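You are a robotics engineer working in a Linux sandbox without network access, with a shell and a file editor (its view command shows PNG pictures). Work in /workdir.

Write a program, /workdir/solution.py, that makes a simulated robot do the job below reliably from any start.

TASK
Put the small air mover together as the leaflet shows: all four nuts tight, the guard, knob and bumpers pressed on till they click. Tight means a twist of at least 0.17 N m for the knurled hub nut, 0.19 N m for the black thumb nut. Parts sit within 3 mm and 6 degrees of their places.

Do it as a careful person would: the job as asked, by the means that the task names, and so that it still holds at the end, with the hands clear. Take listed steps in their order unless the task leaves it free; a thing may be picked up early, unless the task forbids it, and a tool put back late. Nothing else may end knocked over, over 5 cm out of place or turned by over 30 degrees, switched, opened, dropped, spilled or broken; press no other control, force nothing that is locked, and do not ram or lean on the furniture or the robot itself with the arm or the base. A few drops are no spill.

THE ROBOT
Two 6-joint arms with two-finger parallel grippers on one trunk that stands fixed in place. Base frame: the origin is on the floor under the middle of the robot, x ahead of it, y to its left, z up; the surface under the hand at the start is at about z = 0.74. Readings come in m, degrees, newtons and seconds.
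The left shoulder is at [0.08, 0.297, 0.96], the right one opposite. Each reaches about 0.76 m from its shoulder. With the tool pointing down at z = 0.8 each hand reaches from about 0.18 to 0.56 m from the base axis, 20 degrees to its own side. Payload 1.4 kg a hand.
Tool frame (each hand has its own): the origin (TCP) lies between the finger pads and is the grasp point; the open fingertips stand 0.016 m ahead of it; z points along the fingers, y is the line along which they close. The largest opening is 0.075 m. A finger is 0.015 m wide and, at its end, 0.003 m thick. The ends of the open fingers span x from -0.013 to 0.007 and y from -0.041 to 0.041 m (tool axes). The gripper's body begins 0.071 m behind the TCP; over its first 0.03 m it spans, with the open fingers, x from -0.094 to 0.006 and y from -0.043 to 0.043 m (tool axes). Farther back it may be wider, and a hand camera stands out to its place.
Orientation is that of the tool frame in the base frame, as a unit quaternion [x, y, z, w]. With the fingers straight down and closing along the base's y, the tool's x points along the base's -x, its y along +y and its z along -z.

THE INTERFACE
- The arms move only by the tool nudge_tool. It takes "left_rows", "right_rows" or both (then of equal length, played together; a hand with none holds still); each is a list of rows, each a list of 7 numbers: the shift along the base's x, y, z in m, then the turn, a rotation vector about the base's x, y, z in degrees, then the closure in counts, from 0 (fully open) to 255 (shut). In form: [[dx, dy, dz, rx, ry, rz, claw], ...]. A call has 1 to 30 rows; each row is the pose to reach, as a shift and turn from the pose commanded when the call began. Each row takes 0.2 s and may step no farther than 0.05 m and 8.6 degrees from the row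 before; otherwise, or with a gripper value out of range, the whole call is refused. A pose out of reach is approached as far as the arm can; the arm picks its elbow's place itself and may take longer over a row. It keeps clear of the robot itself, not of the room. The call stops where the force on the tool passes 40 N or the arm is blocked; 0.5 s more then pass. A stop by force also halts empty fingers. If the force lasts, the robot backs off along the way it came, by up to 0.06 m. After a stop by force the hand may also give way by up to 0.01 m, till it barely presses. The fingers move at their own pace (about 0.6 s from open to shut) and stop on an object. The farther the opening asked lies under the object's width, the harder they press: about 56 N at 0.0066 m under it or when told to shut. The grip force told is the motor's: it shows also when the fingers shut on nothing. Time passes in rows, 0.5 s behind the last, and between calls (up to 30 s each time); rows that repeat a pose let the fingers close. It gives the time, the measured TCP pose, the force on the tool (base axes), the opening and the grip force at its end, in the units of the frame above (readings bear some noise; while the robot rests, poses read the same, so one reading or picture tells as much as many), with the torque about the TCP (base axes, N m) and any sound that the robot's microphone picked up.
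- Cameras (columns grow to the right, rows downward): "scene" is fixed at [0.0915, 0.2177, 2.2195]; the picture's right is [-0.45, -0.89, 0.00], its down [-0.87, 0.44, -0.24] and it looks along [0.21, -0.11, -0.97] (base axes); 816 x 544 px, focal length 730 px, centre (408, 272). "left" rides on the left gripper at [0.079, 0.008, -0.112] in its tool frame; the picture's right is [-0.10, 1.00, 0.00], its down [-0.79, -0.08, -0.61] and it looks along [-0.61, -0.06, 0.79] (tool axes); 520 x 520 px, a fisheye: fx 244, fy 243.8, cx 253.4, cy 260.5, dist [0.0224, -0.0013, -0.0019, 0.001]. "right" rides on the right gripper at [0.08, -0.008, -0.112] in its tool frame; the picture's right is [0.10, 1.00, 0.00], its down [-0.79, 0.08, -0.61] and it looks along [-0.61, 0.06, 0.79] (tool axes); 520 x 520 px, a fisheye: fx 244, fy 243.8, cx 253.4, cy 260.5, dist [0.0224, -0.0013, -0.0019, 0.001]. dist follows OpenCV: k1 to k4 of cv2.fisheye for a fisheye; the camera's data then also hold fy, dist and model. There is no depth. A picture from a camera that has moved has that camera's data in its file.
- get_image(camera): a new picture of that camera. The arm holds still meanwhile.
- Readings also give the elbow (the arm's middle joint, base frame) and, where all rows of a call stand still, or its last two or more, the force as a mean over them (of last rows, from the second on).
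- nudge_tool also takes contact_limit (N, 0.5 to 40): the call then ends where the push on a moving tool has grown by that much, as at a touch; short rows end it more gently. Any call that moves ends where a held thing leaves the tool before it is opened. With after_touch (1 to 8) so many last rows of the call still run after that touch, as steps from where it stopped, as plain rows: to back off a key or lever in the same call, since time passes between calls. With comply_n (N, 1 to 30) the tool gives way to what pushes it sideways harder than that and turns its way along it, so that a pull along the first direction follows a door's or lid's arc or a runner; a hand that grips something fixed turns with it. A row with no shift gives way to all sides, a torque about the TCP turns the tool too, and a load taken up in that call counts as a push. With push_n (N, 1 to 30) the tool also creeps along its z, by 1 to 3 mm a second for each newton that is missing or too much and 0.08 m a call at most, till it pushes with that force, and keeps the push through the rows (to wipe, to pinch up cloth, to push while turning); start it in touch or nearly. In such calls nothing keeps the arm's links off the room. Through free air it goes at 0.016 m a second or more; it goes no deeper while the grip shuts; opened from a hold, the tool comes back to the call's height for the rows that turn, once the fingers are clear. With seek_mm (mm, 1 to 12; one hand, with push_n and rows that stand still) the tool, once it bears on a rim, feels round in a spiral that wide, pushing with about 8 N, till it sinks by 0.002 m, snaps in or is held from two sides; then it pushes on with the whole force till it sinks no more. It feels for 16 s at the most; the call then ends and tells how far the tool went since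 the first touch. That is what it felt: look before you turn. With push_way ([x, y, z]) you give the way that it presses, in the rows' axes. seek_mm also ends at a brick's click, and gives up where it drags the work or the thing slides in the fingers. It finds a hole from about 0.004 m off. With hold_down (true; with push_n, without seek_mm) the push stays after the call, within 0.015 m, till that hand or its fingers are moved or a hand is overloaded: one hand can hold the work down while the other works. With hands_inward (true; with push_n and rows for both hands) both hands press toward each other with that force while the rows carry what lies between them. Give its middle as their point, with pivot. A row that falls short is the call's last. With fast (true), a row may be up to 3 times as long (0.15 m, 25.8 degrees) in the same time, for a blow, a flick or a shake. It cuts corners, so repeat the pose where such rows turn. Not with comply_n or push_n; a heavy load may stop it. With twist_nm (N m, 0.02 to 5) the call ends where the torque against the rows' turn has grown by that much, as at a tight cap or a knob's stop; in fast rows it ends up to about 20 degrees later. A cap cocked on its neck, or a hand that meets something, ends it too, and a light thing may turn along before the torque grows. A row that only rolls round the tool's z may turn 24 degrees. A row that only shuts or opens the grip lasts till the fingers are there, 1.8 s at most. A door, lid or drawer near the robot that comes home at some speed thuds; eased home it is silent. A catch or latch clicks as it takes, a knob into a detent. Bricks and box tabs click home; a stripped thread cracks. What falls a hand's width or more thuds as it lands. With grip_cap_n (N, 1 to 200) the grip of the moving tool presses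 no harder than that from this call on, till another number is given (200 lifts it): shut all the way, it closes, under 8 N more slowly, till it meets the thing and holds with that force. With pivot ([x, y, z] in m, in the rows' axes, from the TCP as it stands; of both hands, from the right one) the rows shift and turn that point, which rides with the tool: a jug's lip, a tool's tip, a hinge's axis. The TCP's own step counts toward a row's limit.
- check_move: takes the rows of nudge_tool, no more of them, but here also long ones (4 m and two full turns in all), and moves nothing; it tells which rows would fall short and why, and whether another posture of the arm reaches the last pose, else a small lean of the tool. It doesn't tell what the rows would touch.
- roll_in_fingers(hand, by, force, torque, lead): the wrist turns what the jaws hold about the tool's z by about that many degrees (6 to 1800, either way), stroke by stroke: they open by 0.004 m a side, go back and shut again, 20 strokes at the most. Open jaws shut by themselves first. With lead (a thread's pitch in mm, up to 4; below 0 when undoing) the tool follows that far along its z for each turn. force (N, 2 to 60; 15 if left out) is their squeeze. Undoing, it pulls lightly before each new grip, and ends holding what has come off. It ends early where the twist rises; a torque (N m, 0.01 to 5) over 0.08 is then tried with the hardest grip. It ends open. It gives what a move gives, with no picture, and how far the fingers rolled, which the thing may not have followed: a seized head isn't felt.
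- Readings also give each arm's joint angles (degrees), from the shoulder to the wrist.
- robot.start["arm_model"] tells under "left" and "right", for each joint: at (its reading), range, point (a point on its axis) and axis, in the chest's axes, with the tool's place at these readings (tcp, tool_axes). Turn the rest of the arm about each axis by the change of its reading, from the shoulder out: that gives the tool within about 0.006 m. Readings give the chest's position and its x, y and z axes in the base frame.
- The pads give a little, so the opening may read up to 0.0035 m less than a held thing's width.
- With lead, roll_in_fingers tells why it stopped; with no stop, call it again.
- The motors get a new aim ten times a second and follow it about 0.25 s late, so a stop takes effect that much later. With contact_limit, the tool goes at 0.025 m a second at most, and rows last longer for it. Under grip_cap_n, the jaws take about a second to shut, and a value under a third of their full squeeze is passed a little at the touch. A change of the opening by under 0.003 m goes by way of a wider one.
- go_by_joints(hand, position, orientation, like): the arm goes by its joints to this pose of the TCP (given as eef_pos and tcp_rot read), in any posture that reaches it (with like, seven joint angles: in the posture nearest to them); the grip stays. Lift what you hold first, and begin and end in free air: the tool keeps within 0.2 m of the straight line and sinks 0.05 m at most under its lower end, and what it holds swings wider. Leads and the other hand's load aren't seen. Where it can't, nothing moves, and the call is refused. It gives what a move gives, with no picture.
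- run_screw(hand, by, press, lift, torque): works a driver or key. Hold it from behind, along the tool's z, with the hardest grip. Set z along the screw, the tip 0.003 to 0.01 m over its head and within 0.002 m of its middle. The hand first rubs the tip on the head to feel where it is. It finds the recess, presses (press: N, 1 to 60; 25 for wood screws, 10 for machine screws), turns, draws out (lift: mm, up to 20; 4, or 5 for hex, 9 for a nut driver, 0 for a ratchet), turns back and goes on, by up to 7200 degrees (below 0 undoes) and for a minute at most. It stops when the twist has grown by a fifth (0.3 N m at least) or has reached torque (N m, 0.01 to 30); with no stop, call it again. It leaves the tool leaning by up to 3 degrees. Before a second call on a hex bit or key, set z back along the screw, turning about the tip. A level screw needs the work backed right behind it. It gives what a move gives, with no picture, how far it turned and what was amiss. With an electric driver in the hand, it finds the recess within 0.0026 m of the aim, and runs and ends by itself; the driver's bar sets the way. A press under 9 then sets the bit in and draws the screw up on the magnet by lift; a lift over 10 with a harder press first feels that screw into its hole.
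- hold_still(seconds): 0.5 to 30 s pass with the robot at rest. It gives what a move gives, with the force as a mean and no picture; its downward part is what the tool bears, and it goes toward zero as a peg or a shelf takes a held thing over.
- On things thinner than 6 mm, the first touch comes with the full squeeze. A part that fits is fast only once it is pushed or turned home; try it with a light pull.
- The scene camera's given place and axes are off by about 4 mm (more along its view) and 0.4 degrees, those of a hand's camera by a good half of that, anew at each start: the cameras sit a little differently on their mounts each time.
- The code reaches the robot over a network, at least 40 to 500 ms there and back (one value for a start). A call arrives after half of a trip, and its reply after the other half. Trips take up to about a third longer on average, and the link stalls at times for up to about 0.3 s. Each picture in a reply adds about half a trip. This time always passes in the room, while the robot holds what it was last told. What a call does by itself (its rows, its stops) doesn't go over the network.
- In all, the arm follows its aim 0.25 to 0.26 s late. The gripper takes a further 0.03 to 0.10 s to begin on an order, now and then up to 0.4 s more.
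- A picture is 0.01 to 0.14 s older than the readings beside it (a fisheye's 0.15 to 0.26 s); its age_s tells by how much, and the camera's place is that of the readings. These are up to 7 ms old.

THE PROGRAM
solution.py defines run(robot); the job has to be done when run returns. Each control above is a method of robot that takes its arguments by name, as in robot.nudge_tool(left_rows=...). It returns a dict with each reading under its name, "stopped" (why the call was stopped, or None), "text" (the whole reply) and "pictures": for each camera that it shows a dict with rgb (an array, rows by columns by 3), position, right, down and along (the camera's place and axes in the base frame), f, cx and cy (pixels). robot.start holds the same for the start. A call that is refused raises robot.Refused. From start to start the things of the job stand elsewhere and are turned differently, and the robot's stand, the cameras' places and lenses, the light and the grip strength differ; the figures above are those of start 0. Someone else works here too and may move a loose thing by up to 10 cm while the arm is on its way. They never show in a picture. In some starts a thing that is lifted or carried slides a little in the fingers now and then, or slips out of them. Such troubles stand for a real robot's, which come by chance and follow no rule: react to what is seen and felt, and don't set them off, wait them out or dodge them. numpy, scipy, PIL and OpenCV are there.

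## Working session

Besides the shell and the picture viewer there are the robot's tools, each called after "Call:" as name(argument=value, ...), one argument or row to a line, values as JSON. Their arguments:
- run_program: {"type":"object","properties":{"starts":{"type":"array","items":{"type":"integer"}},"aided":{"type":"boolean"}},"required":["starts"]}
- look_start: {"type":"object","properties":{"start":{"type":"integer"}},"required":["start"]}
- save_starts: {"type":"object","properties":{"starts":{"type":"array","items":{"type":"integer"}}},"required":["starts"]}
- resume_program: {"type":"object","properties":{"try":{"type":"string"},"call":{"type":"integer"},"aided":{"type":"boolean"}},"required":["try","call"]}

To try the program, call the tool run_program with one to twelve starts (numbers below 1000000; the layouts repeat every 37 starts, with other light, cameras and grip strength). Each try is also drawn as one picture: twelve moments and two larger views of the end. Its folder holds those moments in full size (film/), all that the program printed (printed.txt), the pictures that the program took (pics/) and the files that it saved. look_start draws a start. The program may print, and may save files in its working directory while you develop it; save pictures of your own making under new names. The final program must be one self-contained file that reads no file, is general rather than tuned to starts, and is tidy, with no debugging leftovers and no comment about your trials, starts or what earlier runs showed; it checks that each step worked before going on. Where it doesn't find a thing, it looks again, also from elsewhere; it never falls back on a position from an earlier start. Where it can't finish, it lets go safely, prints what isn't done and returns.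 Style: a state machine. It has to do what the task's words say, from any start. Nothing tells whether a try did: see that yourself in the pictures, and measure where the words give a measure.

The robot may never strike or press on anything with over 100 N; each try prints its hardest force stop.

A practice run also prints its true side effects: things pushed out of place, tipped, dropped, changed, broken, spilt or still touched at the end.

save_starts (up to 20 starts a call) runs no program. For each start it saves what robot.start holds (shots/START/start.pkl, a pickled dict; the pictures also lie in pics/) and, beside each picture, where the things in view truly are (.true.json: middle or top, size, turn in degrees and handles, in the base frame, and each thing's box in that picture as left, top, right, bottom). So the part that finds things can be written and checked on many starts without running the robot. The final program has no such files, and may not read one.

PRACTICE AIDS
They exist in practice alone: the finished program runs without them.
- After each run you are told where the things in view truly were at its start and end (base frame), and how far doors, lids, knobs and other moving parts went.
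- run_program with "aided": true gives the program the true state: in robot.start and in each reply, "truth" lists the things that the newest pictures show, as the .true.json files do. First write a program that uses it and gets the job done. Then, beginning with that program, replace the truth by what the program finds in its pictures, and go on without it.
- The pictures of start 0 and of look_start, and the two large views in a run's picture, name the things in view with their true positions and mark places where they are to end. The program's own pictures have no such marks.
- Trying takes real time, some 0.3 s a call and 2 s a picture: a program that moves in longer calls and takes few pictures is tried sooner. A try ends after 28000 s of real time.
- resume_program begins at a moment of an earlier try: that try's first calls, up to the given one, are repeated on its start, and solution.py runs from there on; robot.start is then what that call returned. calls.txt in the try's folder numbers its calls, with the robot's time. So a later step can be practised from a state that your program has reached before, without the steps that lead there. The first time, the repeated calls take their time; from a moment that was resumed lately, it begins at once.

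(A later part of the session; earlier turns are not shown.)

```bash
cd /workdir; ls -R runs/003_start0; cut -c1-1500 runs/003_start0/printed.txt; cat runs/003_start0/calls.txt
```

```text
runs/003_start0:
calls.txt
film
film.png
pics
printed.txt
solution.py

runs/003_start0/film:
00_0s.png
01_0s.png
02_0s.png
03_0s.png
04_0s.png
05_0s.png
06_2s.png
07_2s.png
08_2s.png
09_2s.png
10_2s.png
11_2s.png

runs/003_start0/pics:
000_left.json
000_left.png
000_right.json
000_right.png
000_scene.json
000_scene.png
002_left.json
002_left.png
['Refused', '__class__', '__delattr__', '__dict__', '__dir__', '__doc__', '__eq__', '__firstlineno__', '__format__', '__ge__', '__getattr__', '__getattribute__', '__getstate__', '__gt__', '__hash__', '__init__', '__init_subclass__', '__le__', '__lt__', '__module__', '__ne__', '__new__', '__reduce__', '__reduce_ex__', '__repr__', '__setattr__', '__sizeof__', '__static_attributes__', '__str__', '__subclasshook__', '__weakref__', '_answer', '_n', 'start']
dict_keys(['stopped', 'text', 'clock', 'left_eef_pos', 'left_tcp_rot', 'left_wrist_force', 'left_wrist_torque', 'left_finger_gap', 'left_grip_force', 'left_joint angles', 'left_elbow', 'right_eef_pos', 'right_tcp_rot', 'right_wrist_force', 'right_wrist_torque', 'right_finger_gap', 'right_grip_force', 'right_joint angles', 'right_elbow', 'chest position', 'chest axes', 'truth', 'pictures', 'arm_model'])
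[{'name': 'lower fan shell', 'centre': [0.451, 0.027, 0.792], 'size': [0.225, 0.228, 0.104], 'yaw': -90.0, 'tilt': 0, 'foot_top_z': [0.74, 0.844]}, {'name': 'rubber motor mount', 'centre': [0.372, 0.235, 0.747], 'size': [0.02, 0.02, 0.014], 'yaw': 97.0, 'tilt': 0, 'foot_top_z': [0.74, 0.754]}, {'name': 'rubber motor mount', 'centre': [0.33, 0.488, 0.747], 'size': [0.02, 0.02, 0.014], 'yaw': 113.0, 'tilt': 0, 'foot_top_z': [0.74, 0.754]}, {'name': 'rubber motor mount', 'centre': [0.426, 0.234, 0.747], 'size': [0.02, 0.02, 0.014], 'yaw': 141.0, 'tilt': 0, 'foot_top_z': [0.74, 0.754]}, {'name': 'fan motor', 'centre': [0.379, -0.174, 0.771], 'size': [0.093, 0.083, 0.063], 'yaw': -73.0, 'tilt': 0, 'foot_top_z': [0.74, 0.803]}, {'name': 'white impeller', 'centre': [0.569, -0.191, 0.754], 'size': [0.132, 0.132, 0.028], 'yaw': 30.0, 'tilt': 0, 'foot_top_z': [0.74, 0.768]}, {'name': 'green capacitor', 'centre': [0.732, -0.371, 0.763], 'size': [0.026, 0.026, 0.046], 'yaw': 116.0, 'tilt': 0, 'foot_top_z': [0.74, 0.786]}, {'name': 'snout grille', 'centre': [0.585, -0.335, 0.784], 'size': [0.005, 0.063, 0.078], 'yaw': -90.0, 'tilt': 0, 'foot_top_z': [0.745, 0.823]}, {'name': 'upper fan shell', 'centre': [0.572, 0.329, 0.771], 'size': [0.225, 0.2, 0.062], 'yaw': -85.0, 'tilt': 0, 'foot_top_z': [0.74, 0.802]}, {'name': 'knurled hub nut', 'centre': [0.319, -0.267, 0.747], 'size': [0.024, 0.024, 0.014], 'yaw': 5.0, 'tilt': 0, 'foot_top_z': [0.74, 0.754]}, {'name': 'inlet guard', 'centre': [0.
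dict_keys(['stopped', 'text', 'clock', 'left_eef_pos', 'left_tcp_rot', 'left_wrist_force', 'left_wrist_torque', 'left_finger_gap', 'left_grip_force', 'left_joint angles', 'left_elbow', 'right_eef_pos', 'right_tcp_rot', 'right_wrist_force', 'right_wrist_torque', 'right_finger_gap', 'right_grip_force', 'right_joint angles', 'right_elbow', "left joints allow a turn about the tool's z of", 'chest position', 'chest axes', 'truth', 'pictures'])
clock: 0.8
left_eef_pos: [0.3025, 0.2584, 0.986]
left_tcp_rot: [0.005, 1.0, 0.002, 0.01]
left_wrist_force: [1.4, 0.1, -1.2]
left_wrist_torque: [0.0, -0.06, -0.01]
left_finger_gap: 0.0749
left_grip_force: 0.0
left_joint angles: [8.6, 2.8, 0.0, 100.2, 76.0, 90.3, 8.0]
left_elbow: [0.094, 0.2953, 1.2243]
right_eef_pos: [0.2725, -0.0306, 0.9901]
right_tcp_rot: [-0.005, 1.0, 0.003, 0.003]
right_wrist_force: [0.0, -0.1, 0.0]
right_wrist_torque: [0.0, -0.05, 0.02]
right_finger_gap: 0.0749
right_grip_force: 0.2
right_joint angles: [46.5, 22.1, 0.0, 75.7, 81.7, 90.0, 45.9]
right_elbow: [0.1436, -0.2108, 1.2026]
left joints allow a turn about the tool's z of: [130.0, -110.0]
chest position: [0.0001, -0.0, 0.9601]
chest axes: [[1.0, 0.0, 0.0], [0.0, 1.0, 0.0], [0.0, 0.0, 1.0]]
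dict_keys([])
dict_keys(['stopped', 'text', 'taken', 'truth', 'pictures'])
taken
dict_keys(['left'])
{'stopped': None, 'text': 'left hand would fall short: row 1, 2 (row 1: joint 4 at its end (1 is at the shoulder); short by 0.166 m and 0.0 degrees; no clear posture reaches the last pose from here)', 'left hand would fall short': 'row 1, 2 (row 1: joint 4 at its end (1 is at the shoulder); short by 0.166 m and 0.0 degrees; no clear posture reaches the last pose from here)', 'truth': [{'name': 'lower fan shell', 'centre': [0.451, 0.027, 0.792], 'size': [0.225, 0.228, 0.104], 'yaw': -90.0, 'tilt': 0, 'foot_top_z': [0.74, 0.844]}, {'name': 'rubber motor mount', 'centre': [0.372, 0.235, 0.747], 'size': [0.02, 0.02, 0.014], 'yaw': 97.0, 'tilt': 0, 'foot_top_z': [0.74, 0.754]}, {'name': 'rubber motor mount', 'centre': [0.33, 0.488, 0.747], 'size': [0.02, 0.02, 0.014], 'yaw': 113.0, 'tilt': 0, 'foot_top_z': [0.74, 0.754]}, {'name': 'rubber motor mount', 'centre': [0.426, 0.234, 0.747], 'size': [0.02, 0.02, 0.014], 'yaw': 141.0, 'tilt': 0, 'foot_top_z': [0.74, 0.754]}, {'name': 'fan motor', 'centre': [0.379, -0.174, 0.771], 'size': [0.093, 0.083, 0.063], 'yaw': -73.0, 'tilt': 0, 'foot_top_z': [0.74, 0.803]}, {'name': 'white impeller', 'centre': [0.569, -0.191, 0.754], 'size': [0.132, 0.132, 0.028], 'yaw': 30.0, 'tilt': 0, 'foot_top_z': [0.74, 0.768]}, {'name': 'green capacitor', 'centre': [0.732, -0.371, 0.763], 'size': [0.026, 0.026, 0.046], 'yaw': 116.0, 'tilt': 0, 'foot_top_z': [0.74, 0.786]}, {'name': 'snout grille', 'centre': [0.585, -0.335, 0.784], 'size': [0.005, 0.063, 0.078
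{'stopped': None, 'text': 'clock: 2.2\nleft_eef_pos: [0.2993, 0.2588, 0.9869]\nleft_tcp_rot: [0.005, 1.0, 0.003, 0.003]\nleft_wrist_force: [0.8, 0.0, -1.9]\nleft_mean force: [0.49, 0.33, -2.17]\nleft_wrist_torque: [0.01, -0.04, -0.02]\nleft_finger_gap: 0.0749\nleft_grip_force: 0.1\nleft_joint angles: [8.6, 2.8, 0.0, 100.1, 76.8, 90.3, 8.0]\nleft_elbow: [0.0924, 0.2936, 1.2229]\nright_eef_pos: [0.2725, -0.0306, 0.9901]\nright_tcp_rot: [-0.005, 1.0, 0.003, 0.003]\nright_wrist_force: [0.2, 0.4, 0.1]\nright_mean force: [0.05, -0.28, 0.35]\nright_wrist_torque: [0.02, -0.01, 0.0]\nright_finger_gap: 0.0749\nright_grip_force: 0.1\nright_joint angles: [46.5, 22.1, 0.0, 75.7, 81.7, 90.0, 45.9]\nright_elbow: [0.1436, -0.2108, 1.2026]\nchest position: [0.0001, -0.0, 0.9601]\nchest axes: [[1.0, 0.0, 0.0], [0.0, 1.0, 0.0], [0.0, 0.0, 1.0]]', 'clock': 2.2, 'left_eef_pos': [0.2993, 0.2588, 0.9869], 'left_tcp_rot': [0.005, 1.0, 0.003, 0.003], 'left_wrist_force': [0.8, 0.0, -1.9], 'left_mean force': [0.49, 0.33, -2.17], 'left_wrist_torque': [0.01, -0.04, -0.02], 'left_finger_gap': 0.0749, 'left_grip_force': 0.1, 'left_joint angles': [8.6, 2.8, 0.0, 100.1, 76.8, 90.3, 8.0], 'left_elbow': [0.0924, 0.2936, 1.2229], 'right_eef_pos': [0.2725, -0.0306, 0.9901], 'right_tcp_rot': [-0.005, 1.0, 0.003, 0.003], 'right_wrist_force': [0.2, 0.4, 0.1], 'right_mean force': [0.05, -0.28, 0.35], 'right_wrist_torque': [0.02, -0.01, 0.0], 'right_finger_gap': 0.0749, 'right_grip_force': 0.1, 'right_joint angles': 
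1 0.8 s nudge_tool
2 0.9 s get_image
3 1.1 s check_move
4 2.2 s hold_still
```

View /workdir/runs/003_start0/film.png

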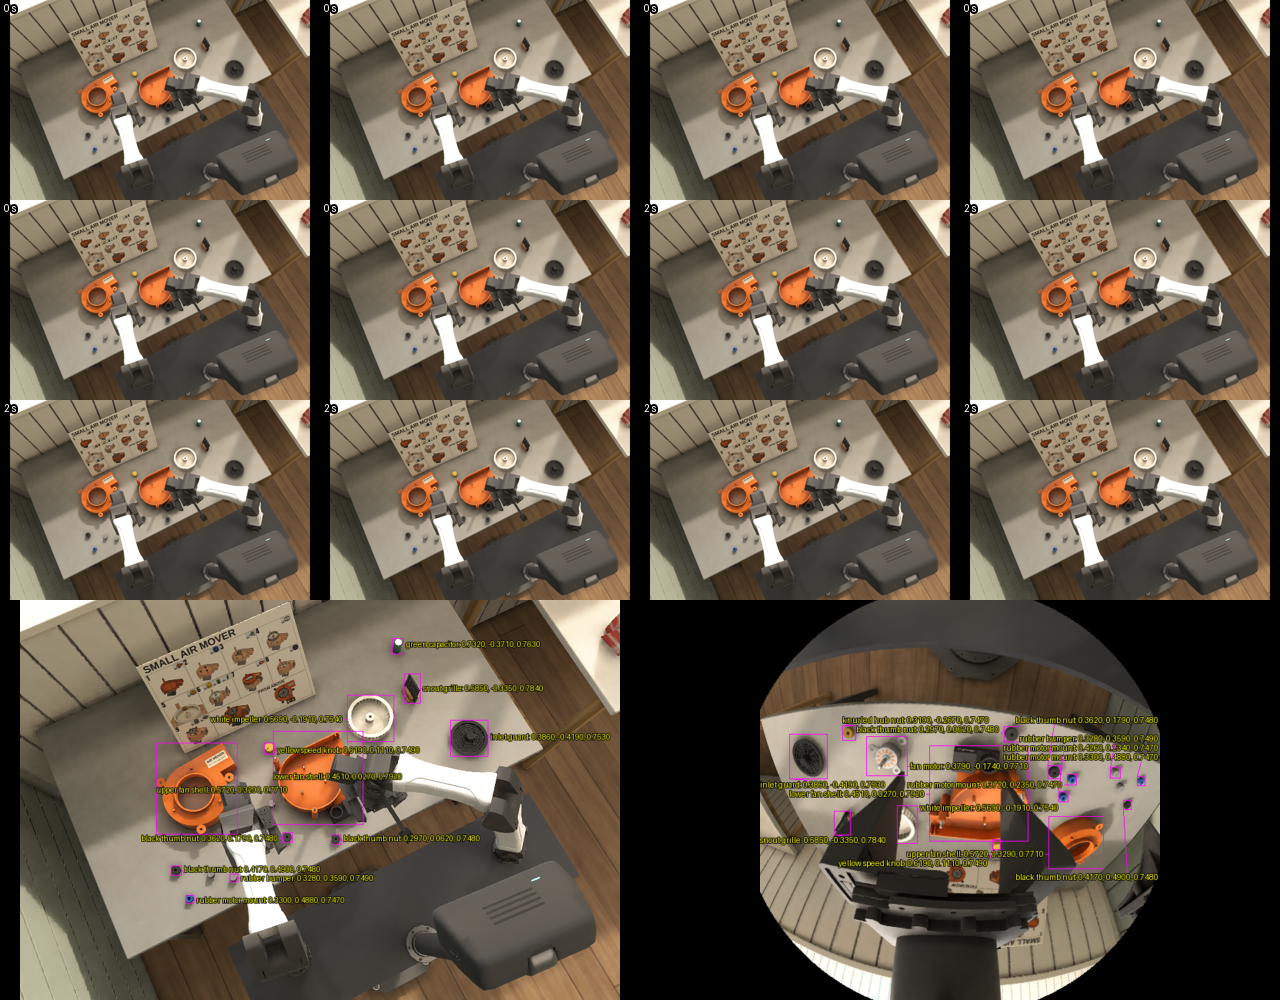

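```bash
cd /workdir; mkdir -p dev; cat > dev/kin0.py <<'EOF'
import pickle,numpy as np
from scipy.spatial.transform import Rotation as Rot
np.set_printoptions(precision=4,suppress=True,linewidth=160)
for s in [0,1,2,5]:
  d=pickle.load(open(f'shots/{s}/start.pkl','rb'))
  for h in ['left','right']:
    m=d['arm_model'][h]
    P=np.array(m['point']);A=np.array(m['axis']);at=np.array(m['at'])
    def fk(q):
        R=np.eye(3);t=np.zeros(3);pts=[];ax=[]
        for i in range(7):
            if i==2: continue
            pts.append(R@P[i]+t);ax.append(R@A[i])
            Ri=Rot.from_rotvec(A[i]/np.linalg.norm(A[i])*np.radians(q[i]-at[i])).as_matrix()
            t=R@(P[i]-Ri@P[i])+t;R=R@Ri
        return R@np.array(m['tcp'])+t,R@np.array(m['tool_axes']).T,np.array(pts),np.array(ax)
    p,R,pts,ax=fk([0,0,0,90,90,90,0])
    print(s,h,p,Rot.from_matrix(R).as_rotvec(degrees=True), np.array(m['tcp'])+d['chest position']-d[h+'_eef_pos'])
    if s==0: print(pts,ax)
EOF
python3 dev/kin0.py
```

```text
0 left [0.281  0.3    0.0837] [  -0.0077 -179.9986   -0.0011] [ 0.     -0.0001  0.0001]
[[ 0.06    0.3    -0.0409]
 [ 0.08    0.2999  0.    ]
 [ 0.08    0.3     0.264 ]
 [ 0.325   0.2999  0.324 ]
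 [ 0.3644  0.3     0.25  ]
 [ 0.325   0.3     0.2147]] [[ 0.      0.     -1.    ]
 [ 0.0001  1.      0.    ]
 [ 0.0001  1.     -0.    ]
 [ 0.0001  1.      0.    ]
 [ 1.     -0.0001 -0.    ]
 [ 0.     -0.      1.    ]]
0 right [ 0.2811 -0.3     0.0837] [  0.0017 179.999   -0.0094] [-0.0002  0.0001  0.0001]
[[ 0.06   -0.3    -0.0409]
 [ 0.0799 -0.3     0.    ]
 [ 0.08   -0.3     0.264 ]
 [ 0.325  -0.3     0.324 ]
 [ 0.3645 -0.3     0.25  ]
 [ 0.325  -0.3     0.2147]] [[ 0.      0.      1.    ]
 [ 0.0001  1.      0.    ]
 [ 0.0001  1.     -0.    ]
 [ 0.0001  1.     -0.    ]
 [-1.      0.0001  0.    ]
 [ 0.     -0.0001 -1.    ]]
1 left [0.2809 0.3    0.0837] [  -0.0045 -179.9939    0.0052] [-0.0001  0.0001 -0.0002]
1 right [ 0.281  -0.3     0.0838] [  -0.0034 -179.9985    0.0082] [-0.0001  0.0002  0.    ]
2 left [0.281  0.3    0.0837] [ -0.0002 179.996    0.0017] [0.     0.0004 0.0001]
2 right [ 0.2811 -0.3     0.0837] [   0.0062 -179.9978    0.0049] [0.     0.0001 0.    ]
5 left [0.2811 0.3    0.0837] [ -0.0002 179.9978   0.0015] [ 0.      0.     -0.0001]
5 right [ 0.281  -0.3     0.0837] [  0.0067 179.9982   0.0047] [ 0.0001  0.     -0.0001]
```

```bash
cd /workdir; cat > dev/lib.py <<'EOF'
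import pickle, time, os, json
import numpy as np, cv2
from scipy.spatial.transform import Rotation as Rot
np.set_printoptions(precision=4,suppress=True,linewidth=160)
def rv(v): return cv2.Rodrigues(np.asarray(v,float))[0]
def logR(R): return Rot.from_matrix(R).as_rotvec()
def T_of(R,p):
    T=np.eye(4);T[:3,:3]=R;T[:3,3]=p;return T
def inv(T):
    return T_of(T[:3,:3].T,-T[:3,:3].T@T[:3,3])
DOWN=np.diag([-1.,1,-1])
def Rz(a): return rv([0,0,np.radians(a)])
def Ry(a): return rv([0,np.radians(a),0])
def Rx(a): return rv([np.radians(a),0,0])
def toolR(az,tilt=0):
    return Rz(az)@Ry(-tilt)@DOWN
Q0=np.array([0,0,90,90,90,0.])
LO=np.array([-148,-88,2,-88,2,-118.]);HI=np.array([173,118,175,88,178,118.])
def geom(h):
    s=1 if h=='left' else -1
    P=np.array([[.06,.3*s,.96],[.08,.3*s,.96],[.08,.3*s,1.224],[.325,.3*s,1.284],[.325,.3*s,1.21],[.325,.3*s,1.21]])
    A=np.array([[0,0,-s],[0,1,0],[0,1,0],[0,1,0],[s,0,0],[0,0,s]],float)
    return P,A,T_of(DOWN,[.281,.3*s,1.0437])
G={h:geom(h) for h in('left','right')}
def fk(h,q,jac=False):
    P,A,M=G[h];R=np.eye(3);t=np.zeros(3);pts=[];ax=[]
    for i in range(6):
        pts.append(R@P[i]+t);ax.append(R@A[i])
        Ri=rv(A[i]*np.radians(q[i]-Q0[i]))
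        t=R@(P[i]-Ri@P[i])+t;R=R@Ri
    T=T_of(R,t)@M
    if not jac: return T
    pts=np.array(pts);ax=np.array(ax)
    return T,np.vstack([np.cross(ax,T[:3,3]-pts).T,ax.T]),pts
def ik(h,T,q=None):
    s=1 if h=='left' else -1
    if q is None:
        az=np.degrees(np.arctan2(T[1,3]-.3*s,T[0,3]-.06))
        taz=np.degrees(np.arctan2(-T[0,1],T[1,1]))
        q=np.array([-s*az,40,70,70,90,s*((taz-az+180)%360-180)])
    q=np.array(q,float)
    for it in range(40):
        F,J,_=fk(h,q,True)
        e=np.r_[T[:3,3]-F[:3,3],0.2*logR(T[:3,:3]@F[:3,:3].T)]
        if np.linalg.norm(e)<1e-5: break
        J[3:]*=.2
        d=np.degrees(np.linalg.solve(J.T@J+1e-5*np.eye(6),J.T@e))
        q=np.clip(q+d*min(1,20/np.abs(d).max()),LO,HI)
    return q,np.linalg.norm(e)
def q6(r,h):
    q=r[h+'_joint angles'];return np.array(q[:2]+q[3:],float)
def pose(r,h): return T_of(Rot.from_quat(r[h+'_tcp_rot']).as_matrix(),r[h+'_eef_pos'])
class Dev:
    def __init__(s,robot):
        s.robot=robot;s.r=robot.start;s.log=[];s.n=0
        s.cmd={h:pose(s.r,h) for h in G};s.claw={h:0 for h in G};s.t0=time.time()
    def call(s,name,**k):
        t=time.time()
        r=getattr(s.robot,name)(**k);s.n+=1
        if 'left_eef_pos' in r: s.r=r
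        e={a:b for a,b in r.items() if a!='pictures'}
        s.log.append(dict(n=s.n,name=name,args=k,r=e,dt=time.time()-t,cmd={h:s.cmd[h].copy() for h in G},state={a:b for a,b in s.r.items() if a not in('pictures','truth','text')}))
        return r
    def save(s): pickle.dump(s.log,open('log.pkl','wb'))
    def rows(s,h,T,step=.04,turn=7,claw=None,hold=0):
        C=s.cmd[h];d=T[:3,3]-C[:3,3];w=np.degrees(logR(T[:3,:3]@C[:3,:3].T))
        n=max(1,int(np.ceil(np.linalg.norm(d)/step)),int(np.ceil(np.linalg.norm(w)/turn)))
        c=s.claw[h] if claw is None else claw
        return [[*map(float,d*min(1,(i+1)/n)),*map(float,w*min(1,(i+1)/n)),c] for i in range(n+hold)]
    def move(s,h,T,step=.04,turn=7,claw=None,hold=0,**k):
        rows=s.rows(h,T,step,turn,claw,hold)
        if claw is not None: s.claw[h]=claw
        s.cmd[h]=T.copy()
        return s.call('nudge_tool',**{h+'_rows':rows},**k)
    def pic(s,c): return s.call('get_image',camera=c)['pictures'][c]
    def show(s,h,tag=''):
        T=pose(s.r,h);C=s.cmd[h]
        print(s.n,tag,'t',s.r['clock'],'p',T[:3,3],'err mm',np.round((T[:3,3]-C[:3,3])*1e3,1),'deg',np.round(np.degrees(logR(T[:3,:3]@C[:3,:3].T)),1),'F',s.r[h+'_wrist_force'],'M',s.r[h+'_wrist_torque'],'gap',s.r[h+'_finger_gap'],s.r['stopped'] or '',f"{s.log[-1]['dt']:.1f}s")
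EOF
cat > dev/reach.py <<'EOF'
import sys;sys.path.insert(0,'dev')
from lib import *
d=pickle.load(open('shots/0/start.pkl','rb'))
for h in G: print(fk(h,q6(d,h))[:3,3]-d[h+'_eef_pos'], ik(h,pose(d,h)),q6(d,h))
for z in (.755,.8,.85,.9):
  print('z',z)
  for tilt in(-40,-30,-20,-10,0,10,20,30,40,50):
    out=[]
    for az in (0,30,60,80,90,100,110,120):
        lo,hi=.3,.85
        if ik('left',T_of(toolR(az,tilt),[.06+.4,.3,z]))[1]>1e-3: out.append('  -  ');continue
        lo=.4
        for _ in range(9):
            m=(lo+hi)/2
            if ik('left',T_of(toolR(az,tilt),[.06+m,.3,z]))[1]<1e-4: lo=m
            else: hi=m
        out.append(f'{lo:.3f}')
    print(f'{tilt:4d}',*out)
EOF
python3 dev/reach.py
```

```text
[-0.     -0.      0.0001] (array([  8.4686,   3.0083, 104.1155,  72.4718,  90.4059,   8.0088]), np.float64(1.492467424228389e-06)) [  8.4   3.  104.1  72.5  90.3   8. ]
[-0.0003  0.0003  0.0001] (array([46.4347, 22.1086, 75.721 , 81.684 , 90.0097, 45.8618]), np.float64(4.4125740373020135e-06)) [46.5 22.1 75.7 81.7 90.  45.9]
z 0.755
 -40   -     -     -   0.464 0.499 0.535 0.573 0.609
 -30   -     -   0.433 0.484 0.512 0.542 0.571 0.600
 -20 0.406 0.421 0.462 0.500 0.522 0.544 0.566 0.588
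 -10 0.450 0.460 0.488 0.514 0.528 0.543 0.558 0.573
   0 0.491 0.496 0.512 0.526 0.533 0.541 0.549 0.556
  10 0.533 0.533 0.534 0.534 0.534 0.534 0.535   -  
  20 0.576 0.571 0.555 0.541 0.534 0.526 0.519   -  
  30 0.617 0.607 0.574 0.545 0.529 0.514   -     -  
  40 0.657 0.641 0.592 0.546 0.522 0.497   -     -  
  50 0.692 0.672 0.608 0.543 0.510   -     -     -  
z 0.8
 -40   -     -     -   0.460 0.499 0.536 0.574 0.611
 -30   -     -   0.424 0.481 0.511 0.540 0.570 0.599
 -20   -   0.411 0.456 0.498 0.519 0.541 0.563 0.585
 -10 0.443 0.454 0.483 0.510 0.525 0.540 0.555 0.569
   0 0.485 0.491 0.506 0.520 0.527 0.535 0.543 0.550
  10 0.527 0.527 0.528 0.528 0.529 0.529 0.529   -  
  20 0.571 0.565 0.549 0.535 0.527 0.520 0.512   -  
  30 0.614 0.602 0.570 0.540 0.524 0.506   -     -  
  40 0.654 0.637 0.588 0.542 0.517 0.486   -     -  
  50 0.691 0.671 0.606 0.541 0.503   -     -     -  
z 0.85
 -40   -     -     -   0.444 0.491 0.533 0.570 0.607
 -30   -     -   0.403 0.468 0.502 0.534 0.563 0.592
 -20   -     -   0.439 0.485 0.509 0.533 0.556 0.577
 -10 0.426 0.438 0.469 0.498 0.514 0.530 0.545 0.559
   0 0.475 0.480 0.495 0.509 0.517 0.524 0.532 0.539
  10 0.517 0.517 0.518 0.518 0.517 0.516 0.515   -  
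  20 0.560 0.555 0.539 0.524 0.515 0.505 0.492   -  
  30 0.604 0.592 0.559 0.529 0.511 0.488   -     -  
  40 0.646 0.629 0.579 0.532 0.502 0.463   -     -  
  50 0.686 0.665 0.599 0.532 0.484   -     -     -  
z 0.9
 -40   -     -     -   0.413 0.469 0.520 0.561 0.598
 -30   -     -     -   0.441 0.482 0.520 0.552 0.582
 -20   -     -   0.408 0.461 0.489 0.516 0.542 0.563
 -10   -   0.408 0.443 0.476 0.493 0.511 0.527 0.543
   0 0.453 0.458 0.474 0.487 0.495 0.503 0.510 0.518
  10 0.500 0.500 0.499 0.497 0.495 0.491 0.489   -  
  20 0.544 0.538 0.522 0.505 0.491 0.477 0.461   -  
  30 0.589 0.578 0.543 0.510 0.485 0.455   -     -  
  40 0.634 0.616 0.564 0.513 0.474 0.423   -     -  
  50 0.676 0.654 0.585 0.514 0.449   -     -     -  
```

```bash
cd /workdir; cat >> dev/lib.py <<'EOF'
def camT(c): 
    R=np.array([c['right'],c['down'],c['along']],float).T
    u,_,v=np.linalg.svd(R)
    return T_of(u@v,c['position'])
def proj(c,T,P):
    X=(np.asarray(P,float).reshape(-1,3)-T[:3,3])@T[:3,:3]
    if c.get('model')=='fisheye':
        r=np.hypot(X[:,0],X[:,1])+1e-12;th=np.arctan2(r,X[:,2]);k=c['dist'];t2=th*th
        d=th*(1+t2*(k[0]+t2*(k[1]+t2*(k[2]+t2*k[3]))))/r
        return np.c_[c['cx']+c['f']*X[:,0]*d,c['cy']+c['fy']*X[:,1]*d]
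    return np.c_[c['cx']+c['f']*X[:,0]/X[:,2],c['cy']+c['f']*X[:,1]/X[:,2]]
def rays(c,uv):
    uv=np.asarray(uv,float).reshape(-1,2)
    x=(uv[:,0]-c['cx'])/c['f'];y=(uv[:,1]-c['cy'])/c.get('fy',c['f'])
    if c.get('model')=='fisheye':
        d=np.hypot(x,y)+1e-12;th=d.copy();k=c['dist']
        for _ in range(8):
            t2=th*th;th=d/(1+t2*(k[0]+t2*(k[1]+t2*(k[2]+t2*k[3]))))
        return np.c_[x/d*np.sin(th),y/d*np.sin(th),np.cos(th)]
    v=np.c_[x,y,np.ones(len(x))];return v/np.linalg.norm(v,axis=1)[:,None]
def onplane(c,T,uv,z):
    d=rays(c,uv)@T[:3,:3].T
    return T[:3,3]+d*((z-T[2,3])/d[:,2])[:,None]
def loadpic(p):
    c=json.load(open(p[:-4]+'.json'));c['rgb']=cv2.imread(p)[:,:,::-1].copy();return c
EOF
python3 -c "
import sys;sys.path.insert(0,'dev')
from lib import *
c=loadpic('shots/1/pics/000_scene.png');print(onplane(c,camT(c),[[283,120],[527,141],[0,357],[797,461],[802,52]],.74))
c=loadpic('shots/0/pics/000_scene.png');print(onplane(c,camT(c),[[222,209],[401,128],[146,488],[710,203],[22,178]],.74))
for z in(.95,.98,1.0): print(onplane(c,camT(c),[[158,91],[366,3]],z))
for s in range(4):
  d=pickle.load(open(f'shots/{s}/start.pkl','rb'))
  for h in G:
    c=d['pictures'][h]; X=inv(pose(d,h))@camT(c); print(s,h,X[:3,3],Rot.from_matrix(X[:3,:3]).as_rotvec(degrees=True),c['f'],c['cx'],c['cy'],c['dist'])
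"
cat > solution.py <<'EOF'
import sys;sys.path.insert(0,'/workdir/dev')
from lib import *
def run(robot):
    D=Dev(robot)
    def go(h,p,az,tilt,pic=True):
        T=T_of(toolR(az,tilt),p)
        q,e=ik(h,T)
        if e>1e-3: print('unreach',p,az,tilt,q);return
        D.move(h,T,hold=2);D.show(h)
        if pic: D.pic(h)
    go('left',[.3,.35,.97],0,0,False)
    # right: shell
    go('right',[.33,-.25,.97],20,0)
    for p,az,t in [([.42,-.05,.93],30,0),([.44,-.08,.87],0,0),([.40,-.02,.87],90,0),([.42,-.16,.87],-50,0),([.34,-.08,.87],0,0),([.32,-.1,.87],130,0),([.36,-.08,.87],10,35),([.40,-.16,.87],90,30),([.42,-.08,.93],30,-15),
        ([.33,-.32,.86],0,0),([.31,-.30,.83],70,0),([.33,-.32,.83],-70,0),([.40,-.29,.82],0,0),([.40,-.29,.78],0,0),([.42,-.29,.85],0,0),([.53,-.32,.84],0,0),([.55,-.28,.83],90,0),([.535,-.435,.86],-80,0),([.535,-.41,.86],60,0),([.50,-.435,.86],0,10),([.39,-.55,.84],-30,0),([.39,-.55,.80],-30,0),([.39,-.55,.86],-30,0),([.352,-.43,.83],-30,0),([.3,-.4,.95],0,0)]:
        go('right',p,az,t)
    for p,az,t in [([.45,.24,.92],0,0),([.5,.24,.85],0,0),([.48,.2,.85],-80,0),([.48,.3,.85],80,0),([.40,.24,.85],0,30),([.42,.09,.85],-30,0),([.437,.084,.78],-30,0),([.353,.097,.78],-30,0),([.243,.154,.78],-30,0),([.3,.14,.85],-30,0),([.5,.07,.85],-30,10),([.541,.059,.79],-30,15),([.45,.06,.90],-20,15),
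      ([.6,.12,.93],0,70),([.62,.12,.90],0,70),([.62,.0,.90],-10,70),([.61,-.08,.90],-25,70),([.64,.0,.98],-15,70),([.45,.15,.95],0,30)]:
        go('left',p,az,t)
    D.save()
    print('real',time.time()-D.t0)
EOF
```

```text
[[ 0.662   0.1956  0.74  ]
 [ 0.6854 -0.2325  0.74  ]
 [ 0.1853  0.5687  0.74  ]
 [ 0.2107 -0.7066  0.74  ]
 [ 0.9307 -0.7041  0.74  ]]
[[ 0.7213  0.3434  0.74  ]
 [ 0.7157 -0.0817  0.74  ]
 [ 0.2626  0.7027  0.74  ]
 [ 0.2615 -0.5929  0.74  ]
 [ 0.9813  0.7003  0.74  ]]
[[ 0.9053  0.3402  0.95  ]
 [ 0.8967 -0.0979  0.95  ]]
[[ 0.8861  0.3373  0.98  ]
 [ 0.8777 -0.0904  0.98  ]]
[[ 0.8733  0.3354  1.    ]
 [ 0.865  -0.0854  1.    ]]
0 left [ 0.0796  0.0087 -0.1118] [-28.364  -31.3104  91.7292] 244.0 253.4 260.5 [ 0.0224 -0.0013 -0.0019  0.001 ]
0 right [ 0.0798 -0.008  -0.112 ] [-30.5503 -27.6927  81.0641] 244.0 253.4 260.5 [ 0.0224 -0.0013 -0.0019  0.001 ]
1 left [ 0.0802  0.0084 -0.1115] [-28.3976 -31.3753  91.8375] 244.0 253.4 260.5 [ 0.0224 -0.0013 -0.0019  0.001 ]
1 right [ 0.0794 -0.0079 -0.1119] [-30.5747 -27.6899  81.0395] 244.0 253.4 260.5 [ 0.0224 -0.0013 -0.0019  0.001 ]
2 left [ 0.0785  0.0075 -0.1119] [-28.3635 -31.453   91.7653] 244.0 253.4 260.5 [ 0.0224 -0.0013 -0.0019  0.001 ]
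2 right [ 0.08   -0.0079 -0.1119] [-30.5505 -27.7995  81.002 ] 244.0 253.4 260.5 [ 0.0224 -0.0013 -0.0019  0.001 ]
3 left [ 0.0793  0.0089 -0.1117] [-28.3576 -31.4306  91.7209] 244.0 253.4 260.5 [ 0.0224 -0.0013 -0.0019  0.001 ]
3 right [ 0.0795 -0.0081 -0.1119] [-30.4676 -27.6735  81.0719] 244.0 253.4 260.5 [ 0.0224 -0.0013 -0.0019  0.001 ]
```

```bash
cd /workdir; python3 - <<'EOF'
s=open('solution.py').read()
s=s.replace("([.6,.12,.93],0,70),([.62,.12,.90],0,70),([.62,.0,.90],-10,70),([.61,-.08,.90],-25,70),([.64,.0,.98],-15,70),([.45,.15,.95],0,30)]:","([.6,.12,.95],0,70),([.72,.12,.93],-10,70),([.72,.02,.93],-20,70),([.74,.1,1.03],-15,75),([.45,.25,.95],0,30)]:")
s=s.replace("    D.save()","    for p,az,t in [([.6,-.15,.97],0,60),([.72,-.14,.93],10,70),([.72,-.05,.93],20,70),([.74,-.1,1.03],15,75),([.5,-.25,.97],0,30)]: go('right',p,az,t)\n    D.save()")
s=s.replace(",.87]",",.885]")
open('solution.py','w').write(s)
EOF
```

```text
(no output)
```

Call:
run_program(
  starts=[1],
  aided=true,
)

```text
start 1: the program ran to its end; ended at 131 s after 95 calls; force stops 0; side effects: none; picture: runs/004_start1/film.png
truly, at the start (base frame, m): lower fan shell middle [0.385, -0.078, 0.792], turned -89.0 degrees; rubber motor mount middle [0.308, 0.101, 0.747], turned -76.0 degrees; rubber motor mount middle [0.271, 0.29, 0.747], turned -141.0 degrees; rubber motor mount middle [0.353, 0.097, 0.747], turned -170.0 degrees; fan motor middle [0.307, -0.321, 0.771], turned -140.0 degrees; white impeller middle [0.521, -0.322, 0.754], turned -103.0 degrees; green capacitor middle [0.352, -0.43, 0.763], turned 79.0 degrees; snout grille middle [0.535, -0.435, 0.784], turned -90.0 degrees; upper fan shell middle [0.476, 0.237, 0.771], turned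 -90.0 degrees; knurled hub nut middle [0.403, -0.288, 0.747], turned -176.0 degrees; inlet guard middle [0.392, -0.547, 0.753], turned -70.0 degrees; yellow speed knob middle [0.541, 0.059, 0.749], turned -60.0 degrees; black thumb nut middle [0.3, 0.181, 0.748], turned -179.0 degrees; black thumb nut middle [0.593, 0.074, 0.748], turned 66.0 degrees; black thumb nut middle [0.437, 0.084, 0.748], turned -37.0 degrees; rubber bumper middle [0.243, 0.154, 0.749], turned -41.0 degrees
truly, at the end (base frame, m): lower fan shell middle [0.385, -0.078, 0.792], turned -89.0 degrees; rubber motor mount middle [0.308, 0.101, 0.747], turned -76.0 degrees; rubber motor mount middle [0.271, 0.29, 0.747], turned -141.0 degrees; rubber motor mount middle [0.353, 0.097, 0.747], turned -170.0 degrees; fan motor middle [0.307, -0.321, 0.771], turned -140.0 degrees; white impeller middle [0.521, -0.322, 0.754], turned -103.0 degrees; green capacitor middle [0.352, -0.43, 0.763], turned 79.0 degrees; snout grille middle [0.535, -0.435, 0.784], turned -90.0 degrees; upper fan shell middle [0.476, 0.237, 0.771], turned -90.0 degrees; knurled hub nut middle [0.403, -0.288, 0.747], turned -176.0 degrees; inlet guard middle [0.392, -0.547, 0.753], turned -70.0 degrees; yellow speed knob middle [0.541, 0.059, 0.749], turned -60.0 degrees; black thumb nut middle [0.3, 0.181, 0.748], turned -179.0 degrees; black thumb nut middle [0.593, 0.074, 0.748], turned 66.0 degrees; black thumb nut middle [0.437, 0.084, 0.748], turned -37.0 degrees; rubber bumper middle [0.243, 0.154, 0.749], turned -41.0 degrees
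[-6.2, 3.8, -0.7] M [0.02, -0.02, 0.06] gap 0.0748  1.6s
62  t 96.4 p [0.4313 0.0882 0.7832] err mm [-5.7  4.2  3.2] deg [ 0.9  0.7 -0.1] F [-6.8, 4.0, 0.6] M [-0.01, 0.04, -0.02] gap 0.0748  1.4s
64  t 98.1 p [0.3518 0.0998 0.7794] err mm [-1.2  2.8 -0.6] deg [ 0.6  0.4 -0.5] F [4.1, -2.9, -1.9] M [0.09, 0.03, -0.04] gap 0.0748  1.4s
66  t 100.1 p [0.2428 0.1555 0.7797] err mm [-0.2  1.5 -0.3] deg [ 0.6  0.3 -0.5] F [3.4, -1.3, -2.2] M [0.07, 0.05, -0.05] gap 0.0748  2.0s
68  t 101.9 p [0.3013 0.1397 0.8493] err mm [ 1.3 -0.3 -0.7] deg [-0.  -0.5  0.2] F [-4.4, 1.3, -0.1] M [0.02, -0.05, 0.04] gap 0.0748  1.6s
70  t 104.4 p [0.5048 0.0681 0.8541] err mm [ 4.8 -1.9  4.1] deg [-0.2 -1.2  0.5] F [-1.1, 0.8, 0.8] M [-0.03, -0.05, 0.06] gap 0.0748  2.5s
72  t 106.0 p [0.5394 0.0627 0.7931] err mm [-1.6  3.7  3.1] deg [0.8 0.4 0. ] F [-0.1, 1.9, 3.9] M [-0.17, 0.16, -0.04] gap 0.075  1.2s
74  t 107.9 p [0.4495 0.0599 0.8975] err mm [-0.5 -0.1 -2.5] deg [-0.4  0.2 -0.6] F [-3.2, 2.3, -1.9] M [-0.08, -0.02, -0.08] gap 0.075  2.4s
76  t 110.9 p [0.5983 0.1176 0.9497] err mm [-1.7 -2.4 -0.3] deg [-0.3  0.6 -0.6] F [0.3, -0.3, 2.2] M [0.01, 0.1, -0.05] gap 0.075  3.2s
78  t 112.9 p [0.7214 0.1212 0.9342] err mm [1.4 1.2 4.2] deg [-0.5 -0.8  0.8] F [-9.0, 1.8, 0.3] M [-0.01, -0.09, 0.04] gap 0.075  1.4s
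80  t 114.7 p [0.7216 0.0196 0.9354] err mm [ 1.6 -0.4  5.4] deg [-0.5 -0.7  0.5] F [-8.3, 3.7, -0.5] M [-0.05, -0.07, 0.04] gap 0.075  1.2s
82  t 116.6 p [0.7414 0.1002 1.0283] err mm [ 1.4  0.2 -1.7] deg [-0.2 -0.2  0.5] F [-1.7, -0.1, -3.8] M [-0.09, -0.07, 0.06] gap 0.075  1.6s
84  t 119.6 p [0.4528 0.2489 0.9493] err mm [ 2.8 -1.1 -0.7] deg [ 0.1 -0.3 -0.4] F [3.7, -1.1, 0.5] M [0.0, -0.06, -0.03] gap 0.075  1.8s
86  t 122.8 p [ 0.6052 -0.0616  0.9512] err mm [  5.2  88.4 -18.8] deg [-51.2   0.1  30.6] F [1.8, 0.8, 1.4] M [0.09, 0.1, 0.02] gap 0.0751  2.0s
88  t 124.8 p [ 0.7253 -0.0538  0.9114] err mm [  5.3  86.2 -18.6] deg [-55.2  -9.3  20.3] F [-9.4, -5.4, 0.7] M [-0.02, 0.07, -0.05] gap 0.0751  1.3s
90  t 126.2 p [0.7294 0.0288 0.923 ] err mm [ 9.4 78.8 -7. ] deg [-51.7 -20.6  17.6] F [-3.1, -2.7, 0.9] M [0.06, -0.07, -0.04] gap 0.0751  1.4s
92  t 127.6 p [ 0.74   -0.0087  0.9839] err mm [  0.   91.3 -46.1] deg [-55.  -14.4  16.3] F [2.2, 1.6, -3.1] M [0.09, -0.08, 0.02] gap 0.0751  1.2s
94  t 130.3 p [ 0.5025 -0.1606  0.9252] err mm [  2.5  89.4 -44.8] deg [-29.8   0.5  52.3] F [5.2, 2.7, -1.1] M [-0.06, -0.08, 0.01] gap 0.0751  2.6s
real 194.7436544895172
```

```bash
cd /workdir; ls runs; cat runs/*4_start1/printed.txt
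```

```text
002_start1
003_start0
004_start1
1  t 2.1 p [0.2983 0.3503 0.9707] err mm [-1.7  0.3  0.7] deg [0.1 0.3 0.3] F [0.2, -0.6, 2.0] M [0.01, 0.05, 0.05] gap 0.0748  1.6s
2  t 4.1 p [ 0.3307 -0.2495  0.9692] err mm [ 0.7  0.5 -0.8] deg [ 0.4 -0.4  0.5] F [-4.7, -2.0, -1.4] M [0.05, -0.03, 0.05] gap 0.0751  1.4s
unreach [0.42, -0.05, 0.93] 30 0 [34.3423 55.3986 34.473  88.     90.      4.3423]
4  t 6.5 p [ 0.4406 -0.0794  0.8866] err mm [0.6 0.6 1.6] deg [ 0.7 -0.5  0.6] F [-6.2, -4.4, -1.1] M [0.05, 0.01, 0.05] gap 0.0751  2.1s
6  t 10.3 p [ 0.3982 -0.0196  0.8829] err mm [-1.8  0.4 -2.1] deg [-0.1  0.4 -0.8] F [-0.9, -1.6, -1.4] M [0.05, 0.01, -0.03] gap 0.0751  2.9s
8  t 15.7 p [ 0.4183 -0.1598  0.8832] err mm [-1.7  0.2 -1.8] deg [-0.3  0.8  0.6] F [5.6, 1.8, 0.1] M [-0.04, 0.04, 0.0] gap 0.0751  3.7s
10  t 18.5 p [ 0.3382 -0.0799  0.8836] err mm [-1.8  0.1 -1.4] deg [-0.1  0.6 -0.3] F [0.1, -0.3, -1.8] M [0.0, 0.04, -0.07] gap 0.0751  2.6s
12  t 23.4 p [ 0.319  -0.1002  0.8839] err mm [-1.  -0.2 -1.1] deg [-0.3  0.7 -0.7] F [4.0, 3.5, -0.1] M [0.02, 0.03, -0.05] gap 0.0751  4.2s
14  t 28.2 p [ 0.3577 -0.0807  0.8834] err mm [-2.3 -0.7 -1.6] deg [-0.2  0.8  0.8] F [1.3, 0.6, 0.1] M [-0.01, 0.08, 0.07] gap 0.0751  4.7s
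16  t 31.8 p [ 0.4014 -0.1611  0.8853] err mm [ 1.4 -1.1  0.3] deg [-0.4 -0.3 -0.5] F [-5.0, -0.7, -0.7] M [-0.06, -0.04, -0.02] gap 0.0751  2.3s
unreach [0.42, -0.08, 0.93] 30 -15 [31.1877 59.0442 30.     80.7367 89.6909  1.1527]
18  t 35.8 p [ 0.3303 -0.3184  0.8598] err mm [ 0.3  1.6 -0.2] deg [ 0.2 -0.3  0.6] F [-3.9, 0.3, 0.0] M [0.04, -0.03, 0.06] gap 0.0751  3.0s
20  t 39.1 p [ 0.3081 -0.2986  0.8291] err mm [-1.9  1.4 -0.9] deg [ 0.2  0.3 -0.8] F [4.6, 0.6, 0.5] M [0.06, 0.06, -0.04] gap 0.0751  2.7s
22  t 44.5 p [ 0.3286 -0.3199  0.8287] err mm [-1.4  0.1 -1.3] deg [0.1 0.3 0.8] F [3.5, -0.2, -1.0] M [-0.02, 0.05, 0.02] gap 0.0751  4.3s
24  t 47.7 p [ 0.4013 -0.2893  0.8204] err mm [1.3 0.7 0.4] deg [ 0.2 -0.2 -0.6] F [-5.8, -0.6, 0.7] M [0.01, -0.02, -0.04] gap 0.0751  2.6s
26  t 49.1 p [ 0.4005 -0.2893  0.7813] err mm [0.5 0.7 1.3] deg [ 0.2  0.2 -0.5] F [-0.6, 0.4, 2.0] M [0.01, 0.04, -0.06] gap 0.0751  0.9s
28  t 50.7 p [ 0.4195 -0.2889  0.8468] err mm [-0.5  1.1 -3.2] deg [ 0.2  0.  -0.5] F [0.0, 0.2, -2.3] M [0.04, -0.03, -0.04] gap 0.0751  1.1s
30  t 52.4 p [ 0.5303 -0.3177  0.8397] err mm [ 0.3  2.3 -0.3] deg [ 0.1 -0.3 -0.5] F [-8.0, -0.1, -0.2] M [0.01, -0.03, -0.06] gap 0.0751  1.2s
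32  t 56.2 p [ 0.5471 -0.2801  0.8269] err mm [-2.9 -0.1 -3.1] deg [ 0.2  0.8 -0.6] F [8.4, 0.9, -0.7] M [0.02, 0.07, -0.02] gap 0.0751  4.0s
34  t 59.0 p [ 0.5716 -0.3396  0.8383] err mm [ 36.6  95.4 -21.7] deg [ -6.8  -4.7 106.2] F [-5.0, 0.0, -0.6] M [-0.08, -0.78, 0.06] gap 0.0751  2.9s
36  t 62.8 p [ 0.5401 -0.3218  0.8385] err mm [  5.1  88.2 -21.5] deg [ 0.7  0.8 58.8] F [8.1, -0.9, -0.1] M [0.02, 0.06, -0.05] gap 0.0751  2.9s
38  t 65.8 p [ 0.5071 -0.3443  0.8388] err mm [  7.1  90.7 -21.2] deg [-9.8  0.1 59.8] F [5.6, -0.4, 0.0] M [0.01, 0.06, 0.07] gap 0.0751  2.3s
40  t 67.9 p [ 0.3989 -0.4613  0.8188] err mm [  8.9  88.7 -21.2] deg [-0.1 -0.5 60. ] F [3.7, -1.9, -1.2] M [-0.04, -0.04, 0.04] gap 0.0751  1.6s
42  t 69.3 p [ 0.3974 -0.461   0.782 ] err mm [  7.4  89.  -18. ] deg [ 0.2 -0.3 60. ] F [0.0, 0.1, 2.5] M [0.04, 0.03, 0.04] gap 0.0751  0.9s
44  t 70.9 p [ 0.3971 -0.4611  0.8389] err mm [  7.1  88.9 -21.1] deg [ 0.1 -0.1 59.9] F [-0.5, -0.2, -2.6] M [-0.03, -0.03, 0.02] gap 0.0751  1.4s
46  t 72.9 p [ 0.3579 -0.3401  0.8094] err mm [  5.9  89.9 -20.6] deg [ 0.6 -0.  60.1] F [4.8, -0.3, -1.9] M [0.03, 0.05, 0.04] gap 0.0751  1.4s
48  t 75.1 p [ 0.3077 -0.3108  0.929 ] err mm [  7.7  89.2 -21. ] deg [ 0.4 -0.4 59.3] F [-2.5, 0.0, -2.2] M [0.05, -0.04, -0.03] gap 0.0751  1.8s
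50  t 77.3 p [0.4506 0.2403 0.9195] err mm [ 0.6  0.3 -0.5] deg [-0.3 -0.3 -0.5] F [-7.5, 0.4, -1.1] M [-0.04, -0.01, -0.02] gap 0.0748  1.5s
52  t 79.1 p [0.4972 0.2388 0.8511] err mm [-2.8 -1.2  1.1] deg [-0.2  0.3  0.2] F [-7.9, 0.7, -1.4] M [-0.02, 0.02, 0.04] gap 0.0748  1.6s
54  t 82.6 p [0.4783 0.1992 0.8475] err mm [-1.7 -0.8 -2.5] deg [-0.1  0.7  0.3] F [7.1, -2.2, -0.6] M [-0.03, 0.06, 0.01] gap 0.0748  2.8s
56  t 88.4 p [0.4776 0.2996 0.8482] err mm [-2.4 -0.4 -1.8] deg [-0.   0.4 -0.7] F [3.9, -0.2, -0.8] M [0.01, 0.05, -0.03] gap 0.0748  3.8s
58  t 92.2 p [0.3981 0.2409 0.8485] err mm [-1.9  0.9 -1.5] deg [0.1 0.7 0.5] F [4.2, -0.6, -1.1] M [0.01, 0.08, 0.06] gap 0.0748  2.7s
60  t 94.8 p [0.4217 0.0899 0.8506] err mm [ 1.7 -0.1  0.6] deg [-0.  -0.9  0.2] F [-6.2, 3.8, -0.7] M [0.02, -0.02, 0.06] gap 0.0748  1.6s
62  t 96.4 p [0.4313 0.0882 0.7832] err mm [-5.7  4.2  3.2] deg [ 0.9  0.7 -0.1] F [-6.8, 4.0, 0.6] M [-0.01, 0.04, -0.02] gap 0.0748  1.4s
64  t 98.1 p [0.3518 0.0998 0.7794] err mm [-1.2  2.8 -0.6] deg [ 0.6  0.4 -0.5] F [4.1, -2.9, -1.9] M [0.09, 0.03, -0.04] gap 0.0748  1.4s
66  t 100.1 p [0.2428 0.1555 0.7797] err mm [-0.2  1.5 -0.3] deg [ 0.6  0.3 -0.5] F [3.4, -1.3, -2.2] M [0.07, 0.05, -0.05] gap 0.0748  2.0s
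68  t 101.9 p [0.3013 0.1397 0.8493] err mm [ 1.3 -0.3 -0.7] deg [-0.  -0.5  0.2] F [-4.4, 1.3, -0.1] M [0.02, -0.05, 0.04] gap 0.0748  1.6s
70  t 104.4 p [0.5048 0.0681 0.8541] err mm [ 4.8 -1.9  4.1] deg [-0.2 -1.2  0.5] F [-1.1, 0.8, 0.8] M [-0.03, -0.05, 0.06] gap 0.0748  2.5s
72  t 106.0 p [0.5394 0.0627 0.7931] err mm [-1.6  3.7  3.1] deg [0.8 0.4 0. ] F [-0.1, 1.9, 3.9] M [-0.17, 0.16, -0.04] gap 0.075  1.2s
74  t 107.9 p [0.4495 0.0599 0.8975] err mm [-0.5 -0.1 -2.5] deg [-0.4  0.2 -0.6] F [-3.2, 2.3, -1.9] M [-0.08, -0.02, -0.08] gap 0.075  2.4s
76  t 110.9 p [0.5983 0.1176 0.9497] err mm [-1.7 -2.4 -0.3] deg [-0.3  0.6 -0.6] F [0.3, -0.3, 2.2] M [0.01, 0.1, -0.05] gap 0.075  3.2s
78  t 112.9 p [0.7214 0.1212 0.9342] err mm [1.4 1.2 4.2] deg [-0.5 -0.8  0.8] F [-9.0, 1.8, 0.3] M [-0.01, -0.09, 0.04] gap 0.075  1.4s
80  t 114.7 p [0.7216 0.0196 0.9354] err mm [ 1.6 -0.4  5.4] deg [-0.5 -0.7  0.5] F [-8.3, 3.7, -0.5] M [-0.05, -0.07, 0.04] gap 0.075  1.2s
82  t 116.6 p [0.7414 0.1002 1.0283] err mm [ 1.4  0.2 -1.7] deg [-0.2 -0.2  0.5] F [-1.7, -0.1, -3.8] M [-0.09, -0.07, 0.06] gap 0.075  1.6s
84  t 119.6 p [0.4528 0.2489 0.9493] err mm [ 2.8 -1.1 -0.7] deg [ 0.1 -0.3 -0.4] F [3.7, -1.1, 0.5] M [0.0, -0.06, -0.03] gap 0.075  1.8s
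86  t 122.8 p [ 0.6052 -0.0616  0.9512] err mm [  5.2  88.4 -18.8] deg [-51.2   0.1  30.6] F [1.8, 0.8, 1.4] M [0.09, 0.1, 0.02] gap 0.0751  2.0s
88  t 124.8 p [ 0.7253 -0.0538  0.9114] err mm [  5.3  86.2 -18.6] deg [-55.2  -9.3  20.3] F [-9.4, -5.4, 0.7] M [-0.02, 0.07, -0.05] gap 0.0751  1.3s
90  t 126.2 p [0.7294 0.0288 0.923 ] err mm [ 9.4 78.8 -7. ] deg [-51.7 -20.6  17.6] F [-3.1, -2.7, 0.9] M [0.06, -0.07, -0.04] gap 0.0751  1.4s
92  t 127.6 p [ 0.74   -0.0087  0.9839] err mm [  0.   91.3 -46.1] deg [-55.  -14.4  16.3] F [2.2, 1.6, -3.1] M [0.09, -0.08, 0.02] gap 0.0751  1.2s
94  t 130.3 p [ 0.5025 -0.1606  0.9252] err mm [  2.5  89.4 -44.8] deg [-29.8   0.5  52.3] F [5.2, 2.7, -1.1] M [-0.06, -0.08, 0.01] gap 0.0751  2.6s
real 194.7436544895172
```

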